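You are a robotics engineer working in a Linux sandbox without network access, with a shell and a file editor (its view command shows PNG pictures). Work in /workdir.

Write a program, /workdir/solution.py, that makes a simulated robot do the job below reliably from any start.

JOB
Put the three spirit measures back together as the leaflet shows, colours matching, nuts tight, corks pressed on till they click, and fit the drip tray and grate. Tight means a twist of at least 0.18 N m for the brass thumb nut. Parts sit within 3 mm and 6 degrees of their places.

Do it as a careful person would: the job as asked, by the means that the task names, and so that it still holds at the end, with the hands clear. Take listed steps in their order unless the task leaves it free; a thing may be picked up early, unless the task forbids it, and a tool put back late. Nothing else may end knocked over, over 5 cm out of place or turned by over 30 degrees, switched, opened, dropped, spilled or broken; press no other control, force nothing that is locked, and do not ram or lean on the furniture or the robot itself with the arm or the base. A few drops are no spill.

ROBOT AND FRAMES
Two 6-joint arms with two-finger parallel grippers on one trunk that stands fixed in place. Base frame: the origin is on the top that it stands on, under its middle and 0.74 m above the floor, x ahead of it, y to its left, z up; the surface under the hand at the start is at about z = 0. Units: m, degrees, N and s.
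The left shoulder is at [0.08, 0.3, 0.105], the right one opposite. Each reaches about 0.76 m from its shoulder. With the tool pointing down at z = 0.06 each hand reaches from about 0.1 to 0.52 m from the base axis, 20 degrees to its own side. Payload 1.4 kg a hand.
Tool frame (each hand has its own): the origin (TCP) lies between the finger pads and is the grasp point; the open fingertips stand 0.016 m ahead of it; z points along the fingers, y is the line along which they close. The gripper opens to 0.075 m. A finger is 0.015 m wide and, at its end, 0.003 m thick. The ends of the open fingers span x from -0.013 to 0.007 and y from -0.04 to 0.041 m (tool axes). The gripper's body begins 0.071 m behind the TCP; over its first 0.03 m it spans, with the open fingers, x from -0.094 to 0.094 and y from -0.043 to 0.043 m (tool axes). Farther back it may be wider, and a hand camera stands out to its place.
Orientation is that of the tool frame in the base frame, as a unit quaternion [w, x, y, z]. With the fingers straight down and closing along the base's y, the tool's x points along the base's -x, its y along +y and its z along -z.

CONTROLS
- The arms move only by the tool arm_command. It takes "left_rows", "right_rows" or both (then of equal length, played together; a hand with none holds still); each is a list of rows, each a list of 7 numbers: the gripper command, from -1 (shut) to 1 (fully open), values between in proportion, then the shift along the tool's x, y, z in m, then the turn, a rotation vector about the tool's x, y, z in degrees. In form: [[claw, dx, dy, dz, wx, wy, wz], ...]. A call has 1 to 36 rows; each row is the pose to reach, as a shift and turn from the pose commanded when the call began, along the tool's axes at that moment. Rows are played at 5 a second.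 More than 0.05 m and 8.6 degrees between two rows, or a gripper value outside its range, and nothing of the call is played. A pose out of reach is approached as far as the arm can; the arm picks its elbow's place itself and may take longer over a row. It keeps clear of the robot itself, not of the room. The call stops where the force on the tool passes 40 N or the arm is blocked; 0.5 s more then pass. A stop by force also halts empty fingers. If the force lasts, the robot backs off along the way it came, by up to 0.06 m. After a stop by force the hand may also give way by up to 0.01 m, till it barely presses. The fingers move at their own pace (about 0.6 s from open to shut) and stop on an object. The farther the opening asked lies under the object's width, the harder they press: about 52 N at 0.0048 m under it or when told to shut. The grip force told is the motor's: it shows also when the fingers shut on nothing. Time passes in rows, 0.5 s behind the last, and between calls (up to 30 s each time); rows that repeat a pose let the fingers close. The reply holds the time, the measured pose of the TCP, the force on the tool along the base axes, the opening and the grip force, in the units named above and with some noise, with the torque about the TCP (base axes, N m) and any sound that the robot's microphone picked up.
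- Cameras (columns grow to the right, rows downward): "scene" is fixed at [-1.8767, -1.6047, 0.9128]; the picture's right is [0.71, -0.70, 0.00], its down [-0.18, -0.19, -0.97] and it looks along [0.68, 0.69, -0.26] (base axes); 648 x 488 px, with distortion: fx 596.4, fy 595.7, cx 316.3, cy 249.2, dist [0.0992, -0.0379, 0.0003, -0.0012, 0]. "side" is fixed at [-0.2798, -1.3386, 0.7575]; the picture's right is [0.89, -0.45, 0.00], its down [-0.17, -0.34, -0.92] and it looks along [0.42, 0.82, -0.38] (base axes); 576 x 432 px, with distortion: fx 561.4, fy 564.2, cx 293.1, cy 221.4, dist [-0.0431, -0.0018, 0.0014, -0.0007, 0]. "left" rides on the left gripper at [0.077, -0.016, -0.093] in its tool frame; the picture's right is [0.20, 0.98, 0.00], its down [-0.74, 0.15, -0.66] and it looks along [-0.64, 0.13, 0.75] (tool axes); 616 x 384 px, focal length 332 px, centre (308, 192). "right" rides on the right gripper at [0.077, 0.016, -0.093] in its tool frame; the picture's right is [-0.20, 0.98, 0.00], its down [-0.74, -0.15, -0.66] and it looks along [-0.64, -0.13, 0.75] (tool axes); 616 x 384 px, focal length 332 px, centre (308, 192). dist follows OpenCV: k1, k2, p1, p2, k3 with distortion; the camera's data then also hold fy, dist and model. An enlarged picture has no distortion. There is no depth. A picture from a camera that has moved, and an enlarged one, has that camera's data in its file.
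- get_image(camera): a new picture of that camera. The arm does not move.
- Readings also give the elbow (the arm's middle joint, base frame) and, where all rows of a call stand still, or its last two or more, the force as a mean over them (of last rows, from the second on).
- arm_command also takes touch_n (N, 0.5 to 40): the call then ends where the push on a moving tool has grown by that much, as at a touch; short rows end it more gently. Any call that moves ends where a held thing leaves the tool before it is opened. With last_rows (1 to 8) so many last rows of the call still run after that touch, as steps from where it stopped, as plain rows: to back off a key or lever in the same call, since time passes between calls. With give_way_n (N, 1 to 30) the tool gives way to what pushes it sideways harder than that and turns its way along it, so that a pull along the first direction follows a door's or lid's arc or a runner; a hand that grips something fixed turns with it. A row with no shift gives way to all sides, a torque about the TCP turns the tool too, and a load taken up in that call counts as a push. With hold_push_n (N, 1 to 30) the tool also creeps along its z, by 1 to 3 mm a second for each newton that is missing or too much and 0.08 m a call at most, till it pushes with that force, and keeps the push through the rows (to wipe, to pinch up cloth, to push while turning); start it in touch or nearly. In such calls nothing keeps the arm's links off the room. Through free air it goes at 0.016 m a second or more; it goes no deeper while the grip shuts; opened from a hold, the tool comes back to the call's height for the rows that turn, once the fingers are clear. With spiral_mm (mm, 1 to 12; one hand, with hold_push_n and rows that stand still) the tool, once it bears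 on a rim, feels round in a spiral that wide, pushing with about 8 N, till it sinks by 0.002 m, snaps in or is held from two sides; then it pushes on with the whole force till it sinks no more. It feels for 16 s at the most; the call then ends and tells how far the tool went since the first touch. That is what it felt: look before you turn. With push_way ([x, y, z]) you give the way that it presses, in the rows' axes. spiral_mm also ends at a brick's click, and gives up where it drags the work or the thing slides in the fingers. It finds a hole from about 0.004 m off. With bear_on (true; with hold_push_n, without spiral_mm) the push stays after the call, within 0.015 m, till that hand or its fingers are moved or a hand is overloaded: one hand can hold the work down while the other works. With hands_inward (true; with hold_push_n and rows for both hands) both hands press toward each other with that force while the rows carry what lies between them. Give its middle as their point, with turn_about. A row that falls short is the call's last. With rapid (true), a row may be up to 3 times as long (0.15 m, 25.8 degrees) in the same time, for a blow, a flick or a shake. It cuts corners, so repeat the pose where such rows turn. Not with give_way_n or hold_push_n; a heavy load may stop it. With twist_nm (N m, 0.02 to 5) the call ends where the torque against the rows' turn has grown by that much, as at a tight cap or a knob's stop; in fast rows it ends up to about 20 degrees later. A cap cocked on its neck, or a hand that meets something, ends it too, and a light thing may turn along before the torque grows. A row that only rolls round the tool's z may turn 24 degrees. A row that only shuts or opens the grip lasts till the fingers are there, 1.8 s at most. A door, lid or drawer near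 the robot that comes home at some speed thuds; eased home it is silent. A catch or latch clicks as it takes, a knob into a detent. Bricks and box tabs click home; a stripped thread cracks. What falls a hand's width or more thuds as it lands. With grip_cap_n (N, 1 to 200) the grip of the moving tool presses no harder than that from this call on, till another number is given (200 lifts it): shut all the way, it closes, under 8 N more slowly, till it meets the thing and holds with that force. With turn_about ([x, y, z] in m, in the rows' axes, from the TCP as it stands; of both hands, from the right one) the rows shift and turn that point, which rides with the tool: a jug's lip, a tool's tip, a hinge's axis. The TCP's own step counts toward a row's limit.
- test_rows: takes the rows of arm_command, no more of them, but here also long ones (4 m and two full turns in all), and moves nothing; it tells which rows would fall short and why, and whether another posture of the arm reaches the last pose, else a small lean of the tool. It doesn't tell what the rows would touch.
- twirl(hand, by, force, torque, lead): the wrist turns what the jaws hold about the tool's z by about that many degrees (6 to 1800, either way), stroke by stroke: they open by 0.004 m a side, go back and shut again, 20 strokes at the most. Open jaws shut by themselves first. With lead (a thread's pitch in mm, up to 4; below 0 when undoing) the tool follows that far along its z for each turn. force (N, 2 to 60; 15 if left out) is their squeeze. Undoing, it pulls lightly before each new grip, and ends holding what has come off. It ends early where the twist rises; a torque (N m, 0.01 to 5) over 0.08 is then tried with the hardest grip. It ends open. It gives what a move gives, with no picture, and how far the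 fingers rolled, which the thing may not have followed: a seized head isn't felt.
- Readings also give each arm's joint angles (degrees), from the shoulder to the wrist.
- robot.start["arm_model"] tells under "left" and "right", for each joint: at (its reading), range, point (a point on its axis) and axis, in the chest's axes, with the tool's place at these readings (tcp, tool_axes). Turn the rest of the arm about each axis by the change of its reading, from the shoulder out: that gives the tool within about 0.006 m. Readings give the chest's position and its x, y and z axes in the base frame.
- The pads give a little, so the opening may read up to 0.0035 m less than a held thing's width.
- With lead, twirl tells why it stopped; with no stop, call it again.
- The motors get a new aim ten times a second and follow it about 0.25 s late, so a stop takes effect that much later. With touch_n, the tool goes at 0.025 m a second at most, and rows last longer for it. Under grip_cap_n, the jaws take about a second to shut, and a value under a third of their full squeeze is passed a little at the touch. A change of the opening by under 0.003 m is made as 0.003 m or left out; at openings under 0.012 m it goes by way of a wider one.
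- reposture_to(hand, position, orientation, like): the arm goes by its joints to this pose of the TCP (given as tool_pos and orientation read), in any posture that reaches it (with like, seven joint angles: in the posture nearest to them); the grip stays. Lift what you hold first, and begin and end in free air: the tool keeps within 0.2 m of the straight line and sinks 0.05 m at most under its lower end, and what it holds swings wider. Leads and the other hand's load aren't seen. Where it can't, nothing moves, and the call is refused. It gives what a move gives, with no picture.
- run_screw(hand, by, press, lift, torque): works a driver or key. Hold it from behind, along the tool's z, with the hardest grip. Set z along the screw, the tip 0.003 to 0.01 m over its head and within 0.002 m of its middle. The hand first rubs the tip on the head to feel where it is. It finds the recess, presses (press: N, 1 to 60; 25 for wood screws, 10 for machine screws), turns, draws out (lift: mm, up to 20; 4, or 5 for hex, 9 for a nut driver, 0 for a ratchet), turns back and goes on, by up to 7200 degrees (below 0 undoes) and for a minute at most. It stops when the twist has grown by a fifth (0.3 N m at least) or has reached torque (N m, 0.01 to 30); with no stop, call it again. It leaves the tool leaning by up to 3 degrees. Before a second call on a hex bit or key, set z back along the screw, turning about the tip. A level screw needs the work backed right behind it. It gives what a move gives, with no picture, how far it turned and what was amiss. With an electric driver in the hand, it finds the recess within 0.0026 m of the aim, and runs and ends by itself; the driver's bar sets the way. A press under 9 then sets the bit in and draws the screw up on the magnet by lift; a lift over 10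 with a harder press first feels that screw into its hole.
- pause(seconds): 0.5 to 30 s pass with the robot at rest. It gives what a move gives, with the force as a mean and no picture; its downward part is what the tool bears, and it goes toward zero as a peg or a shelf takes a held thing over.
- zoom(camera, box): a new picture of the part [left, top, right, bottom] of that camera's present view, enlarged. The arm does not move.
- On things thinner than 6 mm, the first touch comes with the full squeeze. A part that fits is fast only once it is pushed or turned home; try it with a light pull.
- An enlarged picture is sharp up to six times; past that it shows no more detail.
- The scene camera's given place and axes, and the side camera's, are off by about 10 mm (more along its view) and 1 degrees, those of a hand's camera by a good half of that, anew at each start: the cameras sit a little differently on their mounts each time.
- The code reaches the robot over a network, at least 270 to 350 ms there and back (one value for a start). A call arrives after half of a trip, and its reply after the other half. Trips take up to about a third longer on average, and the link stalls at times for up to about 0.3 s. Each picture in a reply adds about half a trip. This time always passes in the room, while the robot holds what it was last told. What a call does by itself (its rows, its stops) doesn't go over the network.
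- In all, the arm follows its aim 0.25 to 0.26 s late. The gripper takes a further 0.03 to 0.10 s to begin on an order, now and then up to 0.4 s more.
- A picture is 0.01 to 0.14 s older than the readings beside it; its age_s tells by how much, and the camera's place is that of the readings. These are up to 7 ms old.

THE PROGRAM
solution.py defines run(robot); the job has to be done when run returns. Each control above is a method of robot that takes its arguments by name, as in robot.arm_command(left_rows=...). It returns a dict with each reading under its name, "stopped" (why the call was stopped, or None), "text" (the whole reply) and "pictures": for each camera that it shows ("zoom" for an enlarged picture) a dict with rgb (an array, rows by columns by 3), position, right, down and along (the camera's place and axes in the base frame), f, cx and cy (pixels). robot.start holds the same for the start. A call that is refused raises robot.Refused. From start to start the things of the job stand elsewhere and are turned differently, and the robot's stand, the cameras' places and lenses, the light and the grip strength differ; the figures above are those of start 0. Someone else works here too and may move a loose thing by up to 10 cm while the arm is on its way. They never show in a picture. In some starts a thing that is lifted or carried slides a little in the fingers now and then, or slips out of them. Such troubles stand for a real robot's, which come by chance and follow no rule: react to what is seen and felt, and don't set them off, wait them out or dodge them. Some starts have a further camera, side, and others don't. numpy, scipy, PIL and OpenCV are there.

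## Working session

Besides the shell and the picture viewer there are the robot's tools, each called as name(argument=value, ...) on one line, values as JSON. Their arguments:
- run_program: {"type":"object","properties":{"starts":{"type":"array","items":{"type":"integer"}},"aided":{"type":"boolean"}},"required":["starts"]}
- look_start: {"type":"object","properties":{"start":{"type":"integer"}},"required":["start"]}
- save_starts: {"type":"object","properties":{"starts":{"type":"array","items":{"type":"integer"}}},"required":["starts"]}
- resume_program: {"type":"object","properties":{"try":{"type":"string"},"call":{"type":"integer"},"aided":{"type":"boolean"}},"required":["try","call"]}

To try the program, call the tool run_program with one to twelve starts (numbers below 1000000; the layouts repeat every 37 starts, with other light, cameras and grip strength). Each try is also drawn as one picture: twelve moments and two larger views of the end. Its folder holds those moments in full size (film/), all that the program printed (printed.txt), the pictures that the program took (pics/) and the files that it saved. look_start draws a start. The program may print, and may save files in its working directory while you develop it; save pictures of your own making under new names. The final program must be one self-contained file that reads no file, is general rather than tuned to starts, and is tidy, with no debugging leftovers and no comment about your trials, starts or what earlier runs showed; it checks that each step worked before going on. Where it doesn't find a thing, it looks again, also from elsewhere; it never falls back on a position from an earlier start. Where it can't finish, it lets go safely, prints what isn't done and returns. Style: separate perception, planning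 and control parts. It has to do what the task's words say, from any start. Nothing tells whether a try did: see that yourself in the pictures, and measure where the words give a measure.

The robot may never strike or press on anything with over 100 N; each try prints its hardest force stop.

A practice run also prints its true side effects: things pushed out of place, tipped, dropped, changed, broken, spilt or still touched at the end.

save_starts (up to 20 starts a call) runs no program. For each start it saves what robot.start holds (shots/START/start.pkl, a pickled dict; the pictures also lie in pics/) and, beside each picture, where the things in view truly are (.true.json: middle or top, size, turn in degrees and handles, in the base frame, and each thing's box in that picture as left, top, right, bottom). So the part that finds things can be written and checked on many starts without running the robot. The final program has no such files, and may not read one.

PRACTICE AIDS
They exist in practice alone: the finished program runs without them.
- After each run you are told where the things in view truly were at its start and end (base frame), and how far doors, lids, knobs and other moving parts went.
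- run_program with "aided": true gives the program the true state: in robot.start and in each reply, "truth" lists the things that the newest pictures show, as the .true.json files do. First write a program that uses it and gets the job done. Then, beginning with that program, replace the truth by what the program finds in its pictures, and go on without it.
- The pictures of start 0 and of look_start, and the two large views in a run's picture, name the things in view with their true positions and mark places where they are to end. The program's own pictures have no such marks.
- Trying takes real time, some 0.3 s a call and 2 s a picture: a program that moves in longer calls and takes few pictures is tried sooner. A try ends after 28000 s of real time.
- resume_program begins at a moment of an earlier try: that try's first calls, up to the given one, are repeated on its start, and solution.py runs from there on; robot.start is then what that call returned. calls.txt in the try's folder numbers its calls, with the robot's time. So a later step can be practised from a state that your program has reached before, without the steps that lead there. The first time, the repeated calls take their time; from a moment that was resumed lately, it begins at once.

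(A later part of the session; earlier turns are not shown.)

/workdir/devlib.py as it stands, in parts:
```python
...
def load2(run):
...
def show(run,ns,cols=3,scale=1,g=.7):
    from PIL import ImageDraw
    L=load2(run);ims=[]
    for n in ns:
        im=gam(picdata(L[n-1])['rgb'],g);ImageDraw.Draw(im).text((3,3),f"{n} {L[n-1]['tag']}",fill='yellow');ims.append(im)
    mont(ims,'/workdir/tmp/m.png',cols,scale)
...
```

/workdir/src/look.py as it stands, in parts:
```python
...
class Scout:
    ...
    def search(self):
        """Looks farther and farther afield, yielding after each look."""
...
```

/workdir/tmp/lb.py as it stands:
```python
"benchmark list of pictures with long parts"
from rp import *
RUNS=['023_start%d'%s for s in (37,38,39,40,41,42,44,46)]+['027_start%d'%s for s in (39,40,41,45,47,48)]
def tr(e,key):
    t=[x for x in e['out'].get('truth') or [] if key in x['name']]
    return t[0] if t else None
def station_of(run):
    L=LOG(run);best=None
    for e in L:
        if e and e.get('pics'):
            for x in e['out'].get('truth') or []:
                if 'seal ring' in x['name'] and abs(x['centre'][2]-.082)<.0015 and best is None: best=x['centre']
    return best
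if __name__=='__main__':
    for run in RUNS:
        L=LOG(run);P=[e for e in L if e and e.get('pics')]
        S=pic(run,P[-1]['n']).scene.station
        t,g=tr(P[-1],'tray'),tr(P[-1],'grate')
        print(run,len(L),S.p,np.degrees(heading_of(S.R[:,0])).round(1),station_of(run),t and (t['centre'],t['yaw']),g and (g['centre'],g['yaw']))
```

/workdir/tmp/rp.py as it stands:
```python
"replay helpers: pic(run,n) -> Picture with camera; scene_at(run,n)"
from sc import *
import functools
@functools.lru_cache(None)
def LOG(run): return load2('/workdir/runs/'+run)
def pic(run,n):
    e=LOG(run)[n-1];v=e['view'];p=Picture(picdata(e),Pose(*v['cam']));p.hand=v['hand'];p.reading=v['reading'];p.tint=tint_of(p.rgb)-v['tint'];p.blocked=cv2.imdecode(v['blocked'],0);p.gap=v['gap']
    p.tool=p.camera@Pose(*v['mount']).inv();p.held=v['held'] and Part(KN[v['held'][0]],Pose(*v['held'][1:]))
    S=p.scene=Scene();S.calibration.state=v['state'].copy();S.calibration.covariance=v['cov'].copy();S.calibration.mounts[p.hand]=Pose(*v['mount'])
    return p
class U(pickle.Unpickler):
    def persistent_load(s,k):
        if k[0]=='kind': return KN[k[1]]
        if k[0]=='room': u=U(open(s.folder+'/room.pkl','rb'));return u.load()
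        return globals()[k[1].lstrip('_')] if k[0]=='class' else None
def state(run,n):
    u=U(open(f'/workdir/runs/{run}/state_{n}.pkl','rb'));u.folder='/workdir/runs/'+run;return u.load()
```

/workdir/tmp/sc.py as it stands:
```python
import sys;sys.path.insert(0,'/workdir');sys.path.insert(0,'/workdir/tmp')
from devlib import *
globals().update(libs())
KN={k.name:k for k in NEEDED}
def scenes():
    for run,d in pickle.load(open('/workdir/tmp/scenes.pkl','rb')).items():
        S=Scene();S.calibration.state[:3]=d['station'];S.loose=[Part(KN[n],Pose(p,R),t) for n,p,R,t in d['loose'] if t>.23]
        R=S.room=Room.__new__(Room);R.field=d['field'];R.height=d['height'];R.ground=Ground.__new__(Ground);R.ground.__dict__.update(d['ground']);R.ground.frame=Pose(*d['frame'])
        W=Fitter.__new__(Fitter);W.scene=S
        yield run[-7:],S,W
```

View /workdir/tmp/m.png

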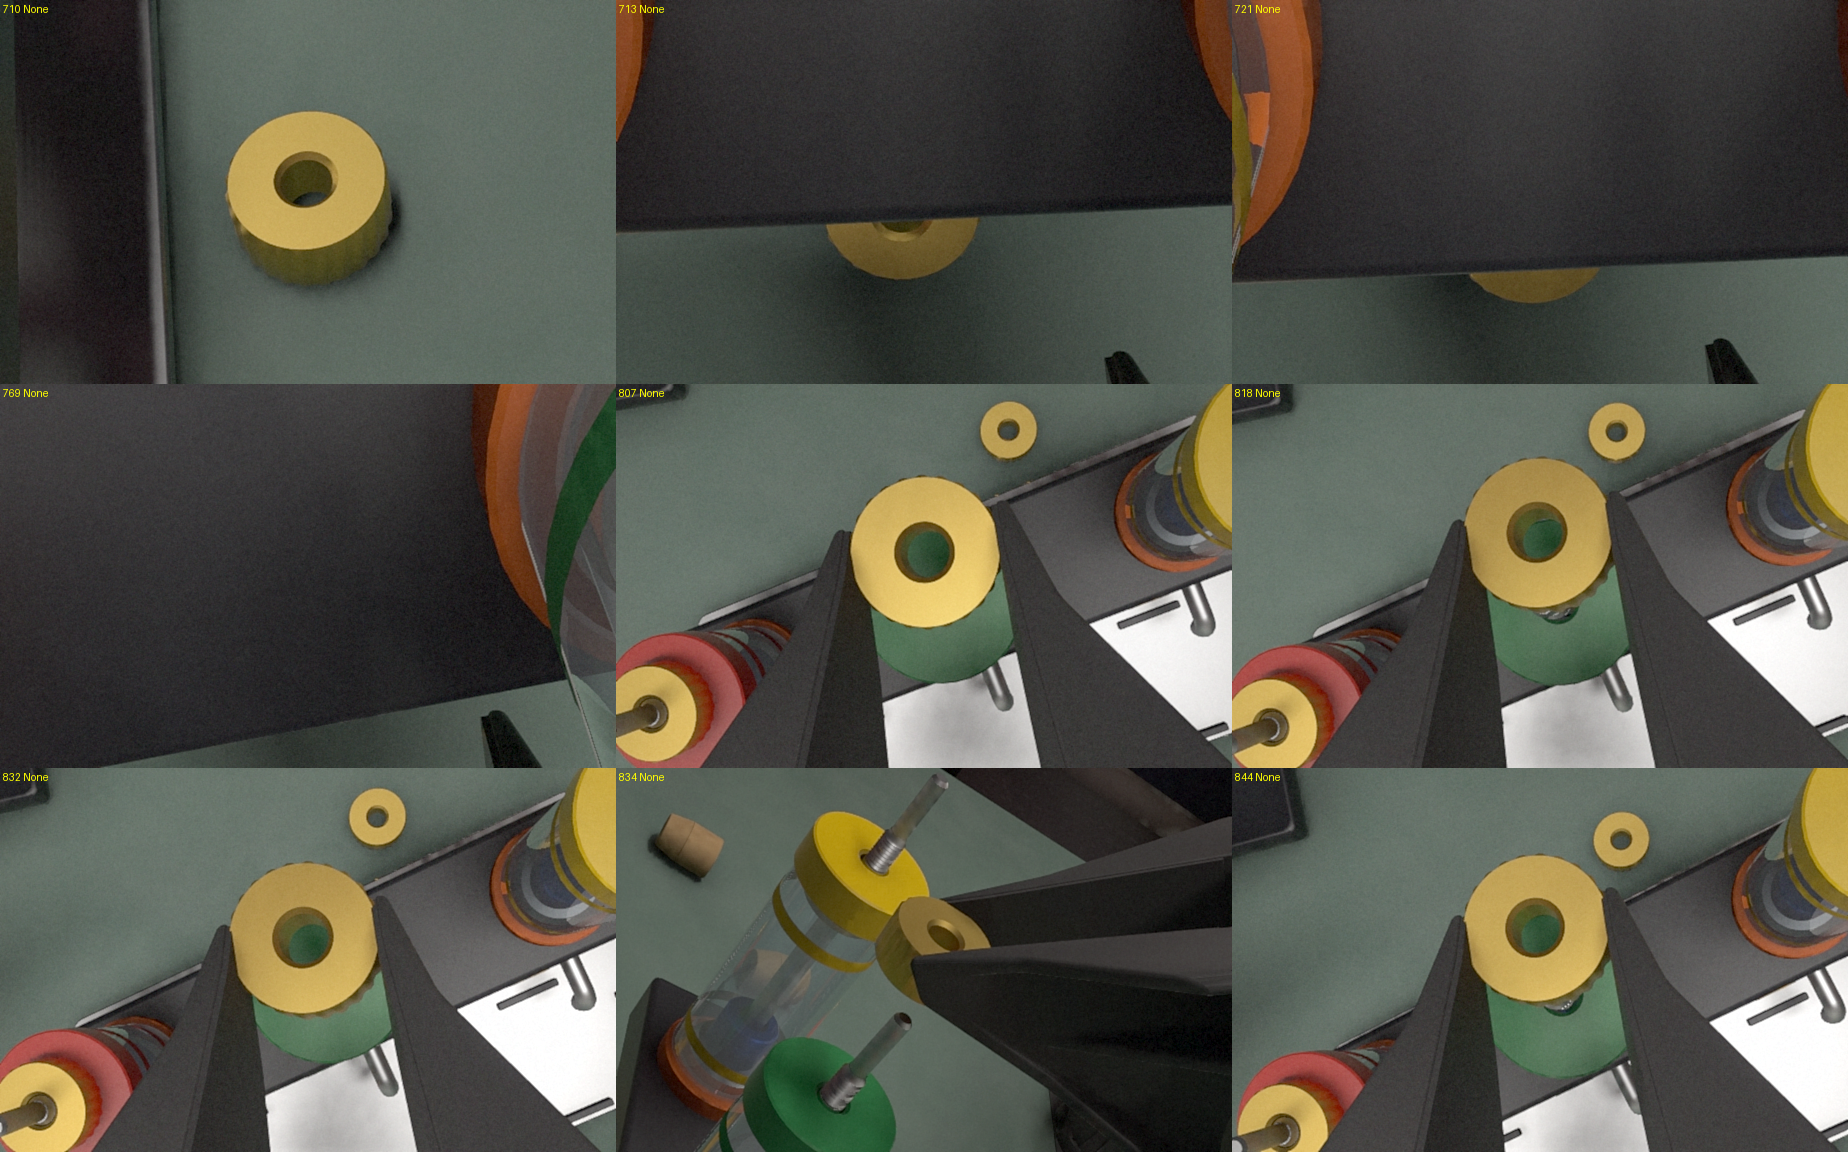

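```bash
cd /workdir/tmp; cat dims.py | head -40; cat > q1.py <<'E'
from rp import *
L=LOG('033_start49')
for n in list(range(803,863)):
    o=L[n-1]['out']
    t=[t for t in o.get('truth',[]) if 'nut' in t['name'] and t['centre'][2]>0.19]
    h=[t for t in o.get('truth',[]) if 'green measure' in t['name']]
    print(n,L[n-1]['name'],o.get('right_tool_pos'),o.get('right_joint angles'),t and (t[0]['centre'],t[0].get('tilt')),h and h[0]['centre'])
E
python3 q1.py
```

```text
from lb import *
def tray_shape(x=.0271,y=.11,top=.0172,bead=.001,draft=0.,inset=.0028,floor=.0034,low=.001,corner=.005,wf=.5):
    s=Shape()
    s.box((-x+draft,-y+draft,0),(x-draft,y-draft,floor),rounding=low,weight=0)
    for d in (1,-1):
        s.box((d*(x-bead-draft/2)-bead,-y,0),(d*(x-bead-draft/2)+bead,y,top),rounding=bead,weight=0)
        s.box((-x,d*(y-bead-draft/2)-bead,0),(x,d*(y-bead-draft/2)+bead,top),rounding=bead,weight=0)
        for ins,z,r,w in ((bead,top-bead,bead,1),(low+draft,low,low,1),(inset,floor,0,wf)):
            s.line((d*(x-ins),-.104,z),(d*(x-ins),.104,z),r,.004,w)
            s.line((-.021,d*(y-ins),z),(.021,d*(y-ins),z),r,.002,w*1.5)
    return s
def grate_shape(pitch=.01028,half=.0027,y=.1055,top=.0128,fy=.04255,fl=.011,ft=.0014,fh=.026,cy=.1002,ct=.00195,cz=.0102):
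    s=Shape()
    for x in np.arange(-2,3)*pitch:
        s.box((x-half,-y,.01),(x+half,y,top),weight=0)
        for d in (1,-1):
            s.line((x+d*half,-.103,top),(x+d*half,.103,top),step=.006)
            s.line((x-.0018,d*y,top),(x+.0018,d*y,top),weight=2)
    for c in (fy,-fy): s.box((-ft,c-fl,top),(ft,c+fl,fh),step=.0021,weight=1.5)
    for c in (cy,0,-cy):
        for d in (1,-1): s.line((-.021,c+d*ct,cz),(.021,c+d*ct,cz),step=.002)
    return s
STN={49:(.345,-.05,0),50:(.345,.15,0),37:(.345,-.15,0),38:(.345,-.15,0),39:(.345,-.15,0),40:(.35,-.145,45),41:(.345,.15,0),42:(.345,.15,0),44:(.295,.1,0),46:(.345,.15,0),45:(.345,-.15,0),47:(.345,-.15,0),48:(.295,-.1,0)}
def true_station(run):
    x,y,a=STN[int(run[-2:])];return Pose((x,y,0),about(2,np.radians(a)))
def true_pose(t,kind):
    R=about(2,np.radians(t['yaw']+90));return Pose(np.array(t['centre'])-R@kind.middle,R)
def cases(key,kind):
    "pictures in which the part is well in view: run,n,truth"
    for run in RUNS:
        for e in LOG(run)[60:]:
            if e and e.get('pics') and tr(e,key):
                t=tr(e,key);v=e['view'];S=Pose((*v['state'][:2],0),about(2,v['state'][2]));P=S@true_station(run).inv()@true_pose(t,kind)
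                cam=Pose(*v['cam']);pp=list(e['pics'].values())[0];l=cam.inv()@(P@kind.cells);uv=l[:,:2]/l[:,2:]*pp['f']+(pp['cx'],pp['cy'])
                share=((l[:,2]>0)&(uv>0).all(1)&(uv<(616,384)).all(1)).mean()
                if share>.45 and np.linalg.norm(l.mean(0))<.33: yield run,e['n'],t,P,share,v['held'] and v['held'][0]
if __name__=='__main__':
    out={}
    for key,kind in (('tray',TRAY),('grate',GRATE)):
        out[key]=[(run,n,t,(P.p,P.R),share,held) for run,n,t,P,share,held in cases(key,kind)];print(key,len(out[key]))
803 arm_command [0.3504, -0.0544, 0.2473] [60.4, 6.0, 0.0, 85.5, 74.4, 126.6, -115.2] [] [0.345, -0.05, 0.158]
804 zoom None None [] [0.345, -0.05, 0.158]
805 get_image None None [] [0.345, -0.05, 0.158]
806 arm_command [0.3502, -0.0543, 0.2296] [60.6, 6.8, 0.0, 88.6, 72.5, 127.2, -114.1] [] [0.345, -0.05, 0.158]
807 zoom None None [] [0.345, -0.05, 0.158]
808 get_image None None [] [0.345, -0.05, 0.158]
809 arm_command [0.3493, -0.0531, 0.2255] [61.1, 7.9, 0.0, 88.2, 73.4, 127.6, -112.8] [] [0.345, -0.05, 0.158]
810 arm_command [0.3448, -0.0486, 0.2256] [62.1, 8.1, 0.0, 87.9, 73.9, 127.7, -112.1] [] [0.345, -0.05, 0.158]
811 arm_command [0.3432, -0.0472, 0.2259] [62.4, 8.1, 0.0, 87.9, 73.9, 127.7, -111.9] [] [0.345, -0.05, 0.158]
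812 arm_command [0.3435, -0.0493, 0.2245] [62.4, 8.0, 0.0, 88.5, 73.8, 128.3, -112.0] [] [0.345, -0.05, 0.158]
813 arm_command [0.3433, -0.0494, 0.2241] [62.4, 8.0, 0.0, 88.6, 73.8, 128.2, -112.0] [] [0.345, -0.05, 0.158]
814 arm_command [0.3426, -0.0484, 0.2238] [62.6, 8.1, 0.0, 88.5, 73.8, 128.3, -111.9] [] [0.345, -0.05, 0.158]
815 arm_command [0.3529, -0.0529, 0.2179] [60.9, 6.3, 0.0, 92.8, 67.6, 128.7, -113.2] [] [0.345, -0.05, 0.158]
816 arm_command [0.3539, -0.0541, 0.2179] [61.0, 7.0, 0.0, 92.6, 68.2, 130.0, -112.8] [] [0.345, -0.05, 0.158]
817 arm_command [0.3523, -0.0543, 0.231] [60.9, 8.8, 0.0, 86.3, 74.7, 128.6, -111.2] [] [0.345, -0.05, 0.158]
818 zoom None None [] [0.345, -0.05, 0.158]
819 get_image None None [] [0.345, -0.05, 0.158]
820 arm_command [0.349, -0.0527, 0.2286] [61.5, 10.2, 0.0, 84.8, 76.9, 128.3, -109.1] [] [0.345, -0.05, 0.158]
821 arm_command [0.3427, -0.0488, 0.2274] [62.6, 10.5, 0.0, 84.4, 78.1, 128.0, -108.6] [] [0.345, -0.05, 0.158]
822 arm_command [0.342, -0.0467, 0.2258] [62.8, 10.4, 0.0, 84.8, 77.4, 128.0, -108.6] [] [0.345, -0.05, 0.158]
823 arm_command [0.3411, -0.0465, 0.225] [62.9, 10.4, 0.0, 85.0, 77.4, 128.0, -108.6] [] [0.345, -0.05, 0.158]
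824 arm_command [0.342, -0.0473, 0.2252] [62.8, 10.4, 0.0, 85.0, 77.5, 128.0, -108.5] [] [0.345, -0.05, 0.158]
825 arm_command [0.3406, -0.0477, 0.2251] [63.0, 10.4, 0.0, 85.0, 77.8, 128.0, -108.4] [] [0.345, -0.05, 0.158]
826 arm_command [0.3464, -0.0508, 0.218] [62.0, 8.9, 0.0, 88.9, 73.0, 128.3, -109.0] [] [0.345, -0.05, 0.158]
827 arm_command [0.3465, -0.0506, 0.2181] [62.1, 8.4, 0.0, 89.8, 72.0, 128.8, -109.3] [] [0.345, -0.05, 0.158]
828 arm_command [0.3472, -0.0508, 0.2318] [61.9, 10.5, 0.0, 83.7, 78.0, 128.5, -108.6] [] [0.345, -0.05, 0.158]
829 arm_command [0.3472, -0.051, 0.2324] [61.9, 10.5, 0.0, 83.5, 78.2, 128.5, -108.6] [] [0.345, -0.05, 0.158]
830 arm_command [0.3472, -0.051, 0.2324] [61.9, 10.5, 0.0, 83.5, 78.2, 128.5, -108.6] [] [0.345, -0.05, 0.158]
831 get_image None None [] [0.345, -0.05, 0.158]
832 zoom None None [] [0.345, -0.05, 0.158]
833 get_image None None [] [0.345, -0.05, 0.158]
834 zoom None None [] [0.345, -0.05, 0.158]
835 arm_command [0.3486, -0.0525, 0.2244] [62.2, 8.8, 0.0, 88.9, 72.6, 130.5, -107.5] [] [0.345, -0.05, 0.158]
836 arm_command [0.342, -0.0486, 0.2229] [63.6, 8.5, 0.0, 89.8, 72.3, 131.1, -106.6] [] [0.345, -0.05, 0.158]
837 arm_command [0.3417, -0.0487, 0.2224] [63.7, 8.6, 0.0, 89.8, 72.6, 131.1, -106.6] [] [0.345, -0.05, 0.158]
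838 arm_command [0.3414, -0.0494, 0.2234] [63.7, 8.6, 0.0, 89.5, 73.1, 131.1, -106.7] [] [0.345, -0.05, 0.158]
839 arm_command [0.3416, -0.0485, 0.2237] [63.7, 8.8, 0.0, 89.2, 73.1, 131.1, -106.7] [] [0.345, -0.05, 0.158]
840 arm_command [0.3423, -0.048, 0.2238] [63.5, 8.7, 0.0, 89.1, 73.1, 130.8, -107.4] [] [0.345, -0.05, 0.158]
841 arm_command [0.349, -0.0498, 0.2184] [62.6, 7.4, 0.0, 92.8, 67.6, 131.5, -108.0] [] [0.345, -0.05, 0.158]
842 arm_command [0.3519, -0.0521, 0.2182] [62.3, 7.9, 0.0, 92.8, 67.7, 132.6, -107.8] [] [0.345, -0.05, 0.158]
843 arm_command [0.3495, -0.0527, 0.2273] [62.4, 9.3, 0.0, 88.1, 73.3, 131.7, -106.4] [] [0.345, -0.05, 0.158]
844 zoom None None [] [0.345, -0.05, 0.158]
845 get_image None None [] [0.345, -0.05, 0.158]
846 zoom None None [] [0.345, -0.05, 0.158]
847 arm_command [0.3482, -0.0532, 0.2276] [62.8, 9.4, 0.0, 88.4, 73.2, 132.5, -104.8] [] [0.345, -0.05, 0.158]
848 arm_command [0.3413, -0.0484, 0.2232] [64.3, 9.8, 0.0, 88.9, 73.7, 132.6, -103.9] [] [0.345, -0.05, 0.158]
849 arm_command [0.3398, -0.0483, 0.2219] [64.5, 9.9, 0.0, 88.9, 74.1, 132.6, -103.7] [] [0.345, -0.05, 0.158]
850 arm_command [0.3407, -0.0473, 0.2253] [64.4, 10.0, 0.0, 88.1, 74.3, 132.6, -103.7] [] [0.345, -0.05, 0.158]
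851 arm_command [0.3453, -0.0499, 0.2178] [63.7, 8.8, 0.0, 91.8, 69.8, 133.2, -104.3] [] [0.345, -0.05, 0.158]
852 arm_command [0.3453, -0.0499, 0.2176] [63.8, 9.0, 0.0, 91.8, 69.9, 133.4, -104.4] [] [0.345, -0.05, 0.158]
853 arm_command [0.3462, -0.0498, 0.2322] [63.5, 10.0, 0.0, 86.9, 74.6, 133.1, -104.1] [] [0.345, -0.05, 0.158]
854 zoom None None [] [0.345, -0.05, 0.158]
855 get_image None None [] [0.345, -0.05, 0.158]
856 zoom None None [] [0.345, -0.05, 0.158]
857 arm_command [0.3486, -0.0517, 0.2301] [62.7, 10.5, 0.0, 86.1, 75.3, 131.9, -103.9] [] [0.345, -0.05, 0.158]
858 arm_command [0.3457, -0.0497, 0.228] [63.1, 10.5, 0.0, 86.1, 75.4, 131.1, -103.7] [] [0.345, -0.05, 0.158]
859 arm_command [0.3419, -0.0478, 0.2255] [63.8, 10.6, 0.0, 86.6, 75.6, 131.2, -103.4] [] [0.345, -0.05, 0.158]
860 arm_command [0.3419, -0.0484, 0.2251] [63.7, 10.5, 0.0, 86.6, 75.7, 131.2, -103.4] [] [0.345, -0.05, 0.158]
861 arm_command [0.3489, -0.0519, 0.2185] [62.7, 8.9, 0.0, 90.8, 70.2, 131.8, -104.1] [] [0.345, -0.05, 0.158]
862 arm_command [0.3514, -0.0528, 0.2182] [62.6, 9.4, 0.0, 90.9, 69.9, 133.1, -104.0] [] [0.345, -0.05, 0.158]
```

```bash
cd /workdir/tmp; cat > st.py <<'E'
import glob,re,sys,collections
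rows=[]
for f in sorted(sum([glob.glob(f'/workdir/runs/{r}_*/notes.txt') for r in sys.argv[1:]],[])):
    kind=lean=None;seq=''
    def flush():
        if kind and seq: rows.append((kind,lean,seq,f.split('/')[-2],n0))
    for l in open(f):
        w=l.split()
        if len(w)<2: continue
        if w[1] in('move','retake'):
            flush();seq='';n0=w[0]
            m=re.search(r'(move|retake) (.*?) (left|right) (cost \S+ lean|\S+) (\S+)',l);kind=m.group(2).split()[-1]+('' if w[1]=='move' else '*');lean=float(m.group(5))
        elif w[1]=='enter': seq+='E'
        elif w[1]=='stirred': seq+='s'
        elif w[1]=='TROUBLE': seq+='T'
    flush()
by=collections.defaultdict(list)
for k,lean,seq,r,n in rows: by[k].append((lean,seq,r,n))
for k,v in by.items():
    base={'tube':'EE','head':'EE'}.get(k,'E')
    print(k,len(v),'clean',sum(s==base for _,s,_,_ in v),'leans ok',dict(collections.Counter(int(l) for l,s,_,_ in v if s==base).most_common()))
    print('    ',[(int(l),s,r[2]+r[-2:],int(n)) for l,s,r,n in v if s!=base and s!='T'])
E
python3 st.py 031 033
```

```text
tray 9 clean 6 leans ok {38: 2, 23: 2, 15: 1, 45: 1}
     [(15, 'ET', '141', 96), (38, 'ET', '150', 71)]
grate 9 clean 0 leans ok {}
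     [(23, 'EE', '140', 169), (30, 'EE', '141', 158), (15, 'EsE', '144', 135), (30, 'EE', '145', 160), (0, 'TTTTTTTTTT', '147', 132), (0, 'EE', '148', 123), (0, 'EE', '149', 122), (30, 'EE', '150', 184)]
grate* 6 clean 4 leans ok {30: 3, 23: 1}
     [(30, 'EsE', '144', 204)]
tray* 1 clean 1 leans ok {45: 1}
     []
ring 33 clean 27 leans ok {-25: 16, -30: 8, -20: 2, -10: 1}
     [(-25, 'EE', '347', 141), (-30, 'TTTTTTTTTT', '348', 143), (-25, 'EEE', '352', 177)]
float 31 clean 23 leans ok {35: 11, 40: 5, 30: 4, 45: 2, 25: 1}
     [(30, 'ET', '350', 213), (30, 'Es', '354', 255), (45, 'Es', '355', 227)]
tube 34 clean 24 leans ok {40: 13, 45: 9, -60: 1, 50: 1}
     []
head 25 clean 23 leans ok {35: 12, 30: 9, 25: 1, 40: 1}
     [(-35, 'EsE', '355', 504)]
nut 33 clean 19 leans ok {35: 13, 30: 4, 45: 1, 40: 1}
     [(-40, 'EsEsEsEsEsT', '349', 788), (35, 'Es', '352', 832), (30, 'Es', '354', 735), (30, 'Es', '355', 823)]
cork 24 clean 13 leans ok {80: 4, 75: 4, -80: 1, -55: 1, 60: 1, -70: 1, 90: 1}
     [(75, 'EsE', '351', 1128), (75, 'Es', '351', 1306), (75, 'Es', '352', 1159), (75, 'Es', '352', 1267), (90, 'EsE', '353', 972), (95, 'Es', '354', 1042), (75, 'EsEsEsEsEs', '355', 1158), (90, 'Es', '355', 1258), (-60, 'EsEsEsEsEs', '355', 1315)]
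float* 5 clean 0 leans ok {}
     [(40, 'TT', '350', 310), (45, 'TT', '350', 390), (65, 'TT', '350', 471), (80, 'TT', '350', 573)]
```

```bash
cd /workdir; grep -v "station " runs/033_start50/notes.txt | awk '$1>=150' | cut -c1-170 | grep -v "held\|view " | head -130; head -3 runs/033_start50/notes.txt | cut -c1-300; grep loose runs/033_start50/notes.txt
```

```text
 151 gripped 0.043 11.1 [-0.2  0.1  1.2]
 153 bring 2.1
 159   down 79.6 at 77.2 [-0.151  0.877] [ 1.1 -2.5  1.3]
 160   down 76.4 at 73.5 [-0.349 -0.001] [ 1.1 -2.8  0. ]
 166 enter 16.4 [-0.238  0.055 -0.912] [0.26  0.445 0.049]
 167   down 3.5 at 0.0 [-0.827 -0.809] [-0.9 -0.1  2.3]
 168   down 2.0 at 0.3 [ 0.138 -0.288] [ 0.1 -3.1  0.6]
 170 seated [0.403 0.699 0.57 ] [ 0.365 -0.08   0.699]
 174 check ring yellow [0.4 1.3 2.3] [0.4 0.1 1.3] 0.7
 174 == state ring yellow t=304 cpu=48
 178 inspect float -> float [0.317 0.346 0.009] [0. 0. 1.] 0.81
 178 move float left cost 0.85 lean 25.0 None
 181 take float left [ 0.6 -1.4  1.1] 0.79
 189 gripped 0.0197 24.0 [-0.451 -0.725 -0.558]
 191 bring 0.6
 199 enter 94.9 [-0.418  0.257  0.756] [ 0.062 -0.226  0.121]
 200   down 83.7 at 81.4 [-0.265 -0.095] [ 1.9 -1.4  1.6]
 201   down 66.4 at 63.9 [ 0.185 -0.038] [0.9 0.1 1. ]
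 202   down 48.9 at 46.4 [0.628 0.311] [2.6 0.2 1.3]
 203   down 31.4 at 28.9 [0.388 0.369] [ 1.6 -0.1  1.5]
 204   down 13.9 at 11.1 [0.452 0.417] [-0.4  0.2  2.5]
 205   down 6.0 at 4.4 [ 0.309 -0.762] [0.6 0.4 2.6]
 209 check float red [ 0.424 -0.941  0.797] [ 0.322  0.048 -0.94 ] 0.68
 209 == state float red t=352 cpu=50
 213 inspect float -> float [0.439 0.256 0.006] [0. 0. 1.] 0.82
 213 move float left cost 0.82 lean 30.0 None
 216 take float left [-1.2 -2.7  0.6] 0.84
 224 gripped 0.0198 24.3 [1.4 0.4 0.1]
 226 bring 0.5
 233 enter 108.9 [ 0.03   0.05  -0.466] [0.332 0.239 0.14 ]
 234   down 96.4 at 93.1 [-0.027  0.351] [ 0.5 -0.6  1.5]
 235   down 78.1 at 75.2 [-0.074 -0.073] [ 1.1 -1.2  0.4]
 236   down 60.2 at 57.3 [-0.037 -0.033] [ 2.2 -0.5  0.9]
 237   down 42.3 at 39.8 [0.109 0.013] [ 1.7 -1.   0.3]
 238   down 24.8 at 23.0 [0.157 0.043] [ 1.8 -0.9  1.1]
 239   down 16.0 at 15.5 [0.179 0.05 ] [ 1.8 -1.2  2.1]
 243 check float green [ 0.7 -1.1  0.8] [ 0.6  0.1 -1.1] 0.68
 243 == state float green t=401 cpu=52
 297 TROUBLE no float is to be found
 299 check float yellow [0. 0. 0.] [0. 0. 0.] 0.0
 302 check float yellow [ 1.7 60.2 10.4] [-0.2  0.  60.4] 0.38
 304 check float yellow [  6.4 117.4  23.3] [ -4.4   6.2 118.1] 0.51
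 308 check float yellow [  8.  104.2  26.5] [ -2.2   7.9 105.1] 0.27
 310 check float yellow [  7.9 106.1  23.8] [ -7.6   0.4 106.8] 0.27
 310 retake float left 1.13 40.0
 313 take float left [-5.5 -8.7  1.9] 0.22
 321 gripped 0.0054 26.4 [-1.6 -0.3 -0.7]
 321 TROUBLE the fingers did not close on the float
 377 TROUBLE no float is to be found
 379 check float yellow [0. 0. 0.] [0. 0. 0.] 0.0
 382 check float yellow [ 2.4 59.4  9.6] [-1.   0.2 59.5] 0.4
 384 check float yellow [  6.4 117.6  24.5] [ -5.5   6.1 118.3] 0.52
 388 check float yellow [  6.8 102.1  26. ] [ -2.6   6.9 102.9] 0.24
 390 check float yellow [  8.1 109.2  23.7] [ -8.1   2.8 109.9] 0.25
 390 retake float right 1.21 45.0
 394 take float right [-10.9   0.8  -4. ] 0.14
 402 gripped 0.0054 27.2 [ 2.7 -1.4 -1.2]
 402 TROUBLE the fingers did not close on the float
 458 TROUBLE no float is to be found
 460 check float yellow [0. 0. 0.] [0. 0. 0.] 0.0
 463 check float yellow [ 2.4 59.9 11. ] [-0.6  0.6 60. ] 0.43
 465 check float yellow [  6.1 116.9  23.9] [ -4.2   6.2 117.7] 0.53
 469 check float yellow [  6.5 102.1  26. ] [ -2.8   7.  102.9] 0.25
 471 check float yellow [  8.1 108.4  23.6] [ -8.2   1.7 109.1] 0.25
 471 retake float right 1.39 65.0
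 475 take float right [10.8  2.  -2.4] 0.24
 483 gripped 0.0054 50.4 [-0.8 -1.2 -2.4]
 483 TROUBLE the fingers did not close on the float
 539 TROUBLE no float is to be found
 541 check float yellow [0. 0. 0.] [0. 0. 0.] 0.0
 544 check float yellow [ 2.6 60.8 12. ] [-0.9 -0.3 61. ] 0.45
 546 check float yellow [  6.3 117.3  23.5] [ -4.4   6.1 118. ] 0.56
 550 check float yellow [  6.1 101.9  24.1] [ -2.6  -5.6 102.7] 0.23
 552 check float yellow [  8.2 108.3  23.3] [ -8.6   2.2 109. ] 0.26
 552 retake float left 1.44 40.0
 555 take float left [ 22.4 -12.6   9.8] 0.2
 560 gripped 0.0054 24.0 [-1.8 -2.9 -0.6]
 560 TROUBLE the fingers did not close on the float
 563 check float yellow [0. 0. 0.] [0. 0. 0.] 0.0
 566 check float yellow [  7.  131.8  11.7] [ -4.   -6.6 132. ] 0.29
 568 check float yellow [  7.9 109.8  23.9] [ -7.8   1.4 110.5] 0.27
 571 check float yellow [ 2.4 61.  10.9] [-0.9 -0.5 61.1] 0.45
 573 check float yellow [  6.4 117.3  23.5] [ -5.5   6.  118. ] 0.5
 573 retake float left 1.44 80.0
 577 take float left [ -6.9 -10.1  -5.1] 0.11
 584 gripped 0.0054 28.2 [-0.4 -0.   1.6]
 584 TROUBLE the fingers did not close on the float
 640 TROUBLE no float is to be found
  41   station left doubt [27.3 27.5 12.8] shift [  7.  -14.6  -3.1   1.5  -0.6  -0.4] 0.71 970
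  41   station left doubt [3.2 4.2 2. ] shift [-1.5  9.8 -0.5  0.9 -0.8  0.3] 0.78 864
  41   station right doubt [24.6 21.3 26.1] shift [-2.   6.2 -4.4 -0.8 -0.5  1.6] 0.73 1333
  65    loose float[0.44 0.26]0.91 tray[0.53 0.41]0.68 float[0.32 0.35]0.95 nut[ 0.25 -0.02]0.65 nut[0.44 0.08]0.95 cork[0.56 0.09]0.83 grate[ 0.42 -0.09]0.82 green head[ 0.21 -0.16]0.79 red head[ 0.35 -0.17]0.76 ring[0.17 0.46]0.76 yellow head[0.11 0.04]0.74 ring[0.47 0.16]0.73 nut[ 0.13 -0.22]0.70 cork[ 0.26 -0.24]0.69 ring[0.45 0.59]0.69 cork[ 0.36 -0.34]0.67 red tube[0.56 0.18]0.84 green tube[0.23 0.34]0.84 yellow tube[0.35 0.44]0.55
```

```bash
cd /workdir; awk '$1>=243 && $1<=300' runs/033_start50/notes.txt | cut -c1-150; sed -n 243,262p runs/033_start50/calls.txt; grep -n "PLATE_\|BEAM_\|RIB_TOP\|SEAT_" src/things.py | head; python3 -c "
from devlib import *
L=load2('033_start50');ns=[i+1 for i,e in enumerate(L) if e.get('pics') and 243<i+1<297];print(ns)
show('033_start50',ns[:4],2)"
```

```text
 243   station left doubt [2.1 1.9 2.1] shift [ 0.   0.3  1.2 -0.1 -0.1 -0. ] 0.55 767
 243 check float green [ 0.7 -1.1  0.8] [ 0.6  0.1 -1.1] 0.68
 243 == state float green t=401 cpu=52
 297 TROUBLE no float is to be found
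 299   station right doubt [5.2 3.  5.9] shift [0. 0. 0. 0. 0. 0.] 0.0 0
 299 check float yellow [0. 0. 0.] [0. 0. 0.] 0.0
 299 view right 0.6 2.7
243 401.4 s zoom
244 407.9 s arm_command
245 409.1 s arm_command
246 409.4 s get_image
247 412.0 s arm_command
248 412.3 s get_image
249 414.4 s arm_command
250 420.0 s arm_command
251 420.3 s get_image
252 422.7 s arm_command
253 422.9 s get_image
254 430.7 s arm_command
255 431.1 s get_image
256 437.4 s arm_command
257 437.7 s get_image
258 446.5 s arm_command
259 447.9 s arm_command
260 451.5 s arm_command
261 451.8 s get_image
262 454.2 s arm_command
10:PLATE_LOW, PLATE_HIGH = (-0.1054, -0.1343, 0.0), (0.0392, 0.1343, 0.0053)
11:BEAM_LOW, BEAM_HIGH = (-0.0276, -0.1243, 0.0534), (0.0276, 0.1243, 0.078)
12:SEAT_RADIUS, SEAT_TOP = 0.01524, 0.0944
13:RIB_TOP, TRAY_X = 0.0093, -0.0699
21:    shape.cylinder(SEAT_RADIUS, BEAM_HIGH[2], 0.0911, rims=(0.5, 1))
22:    shape.circle(0.0134, SEAT_TOP)
23:    shape.posts.append((0, 0, 0.0134, 0.0911, SEAT_TOP))
24:    shape.cylinder(0.00397, SEAT_TOP, thread, rims=(0, 0), step=0.0025)
34:    shape.box(PLATE_LOW, PLATE_HIGH, weight=0)
35:    shape.box(BEAM_LOW, BEAM_HIGH, rounding=0.0016, step=0.004)
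[246, 248, 251, 253, 255, 257, 261, 263, 265, 267, 270, 272, 274, 276, 278, 280, 282, 285, 287, 289, 291, 293, 295]
```

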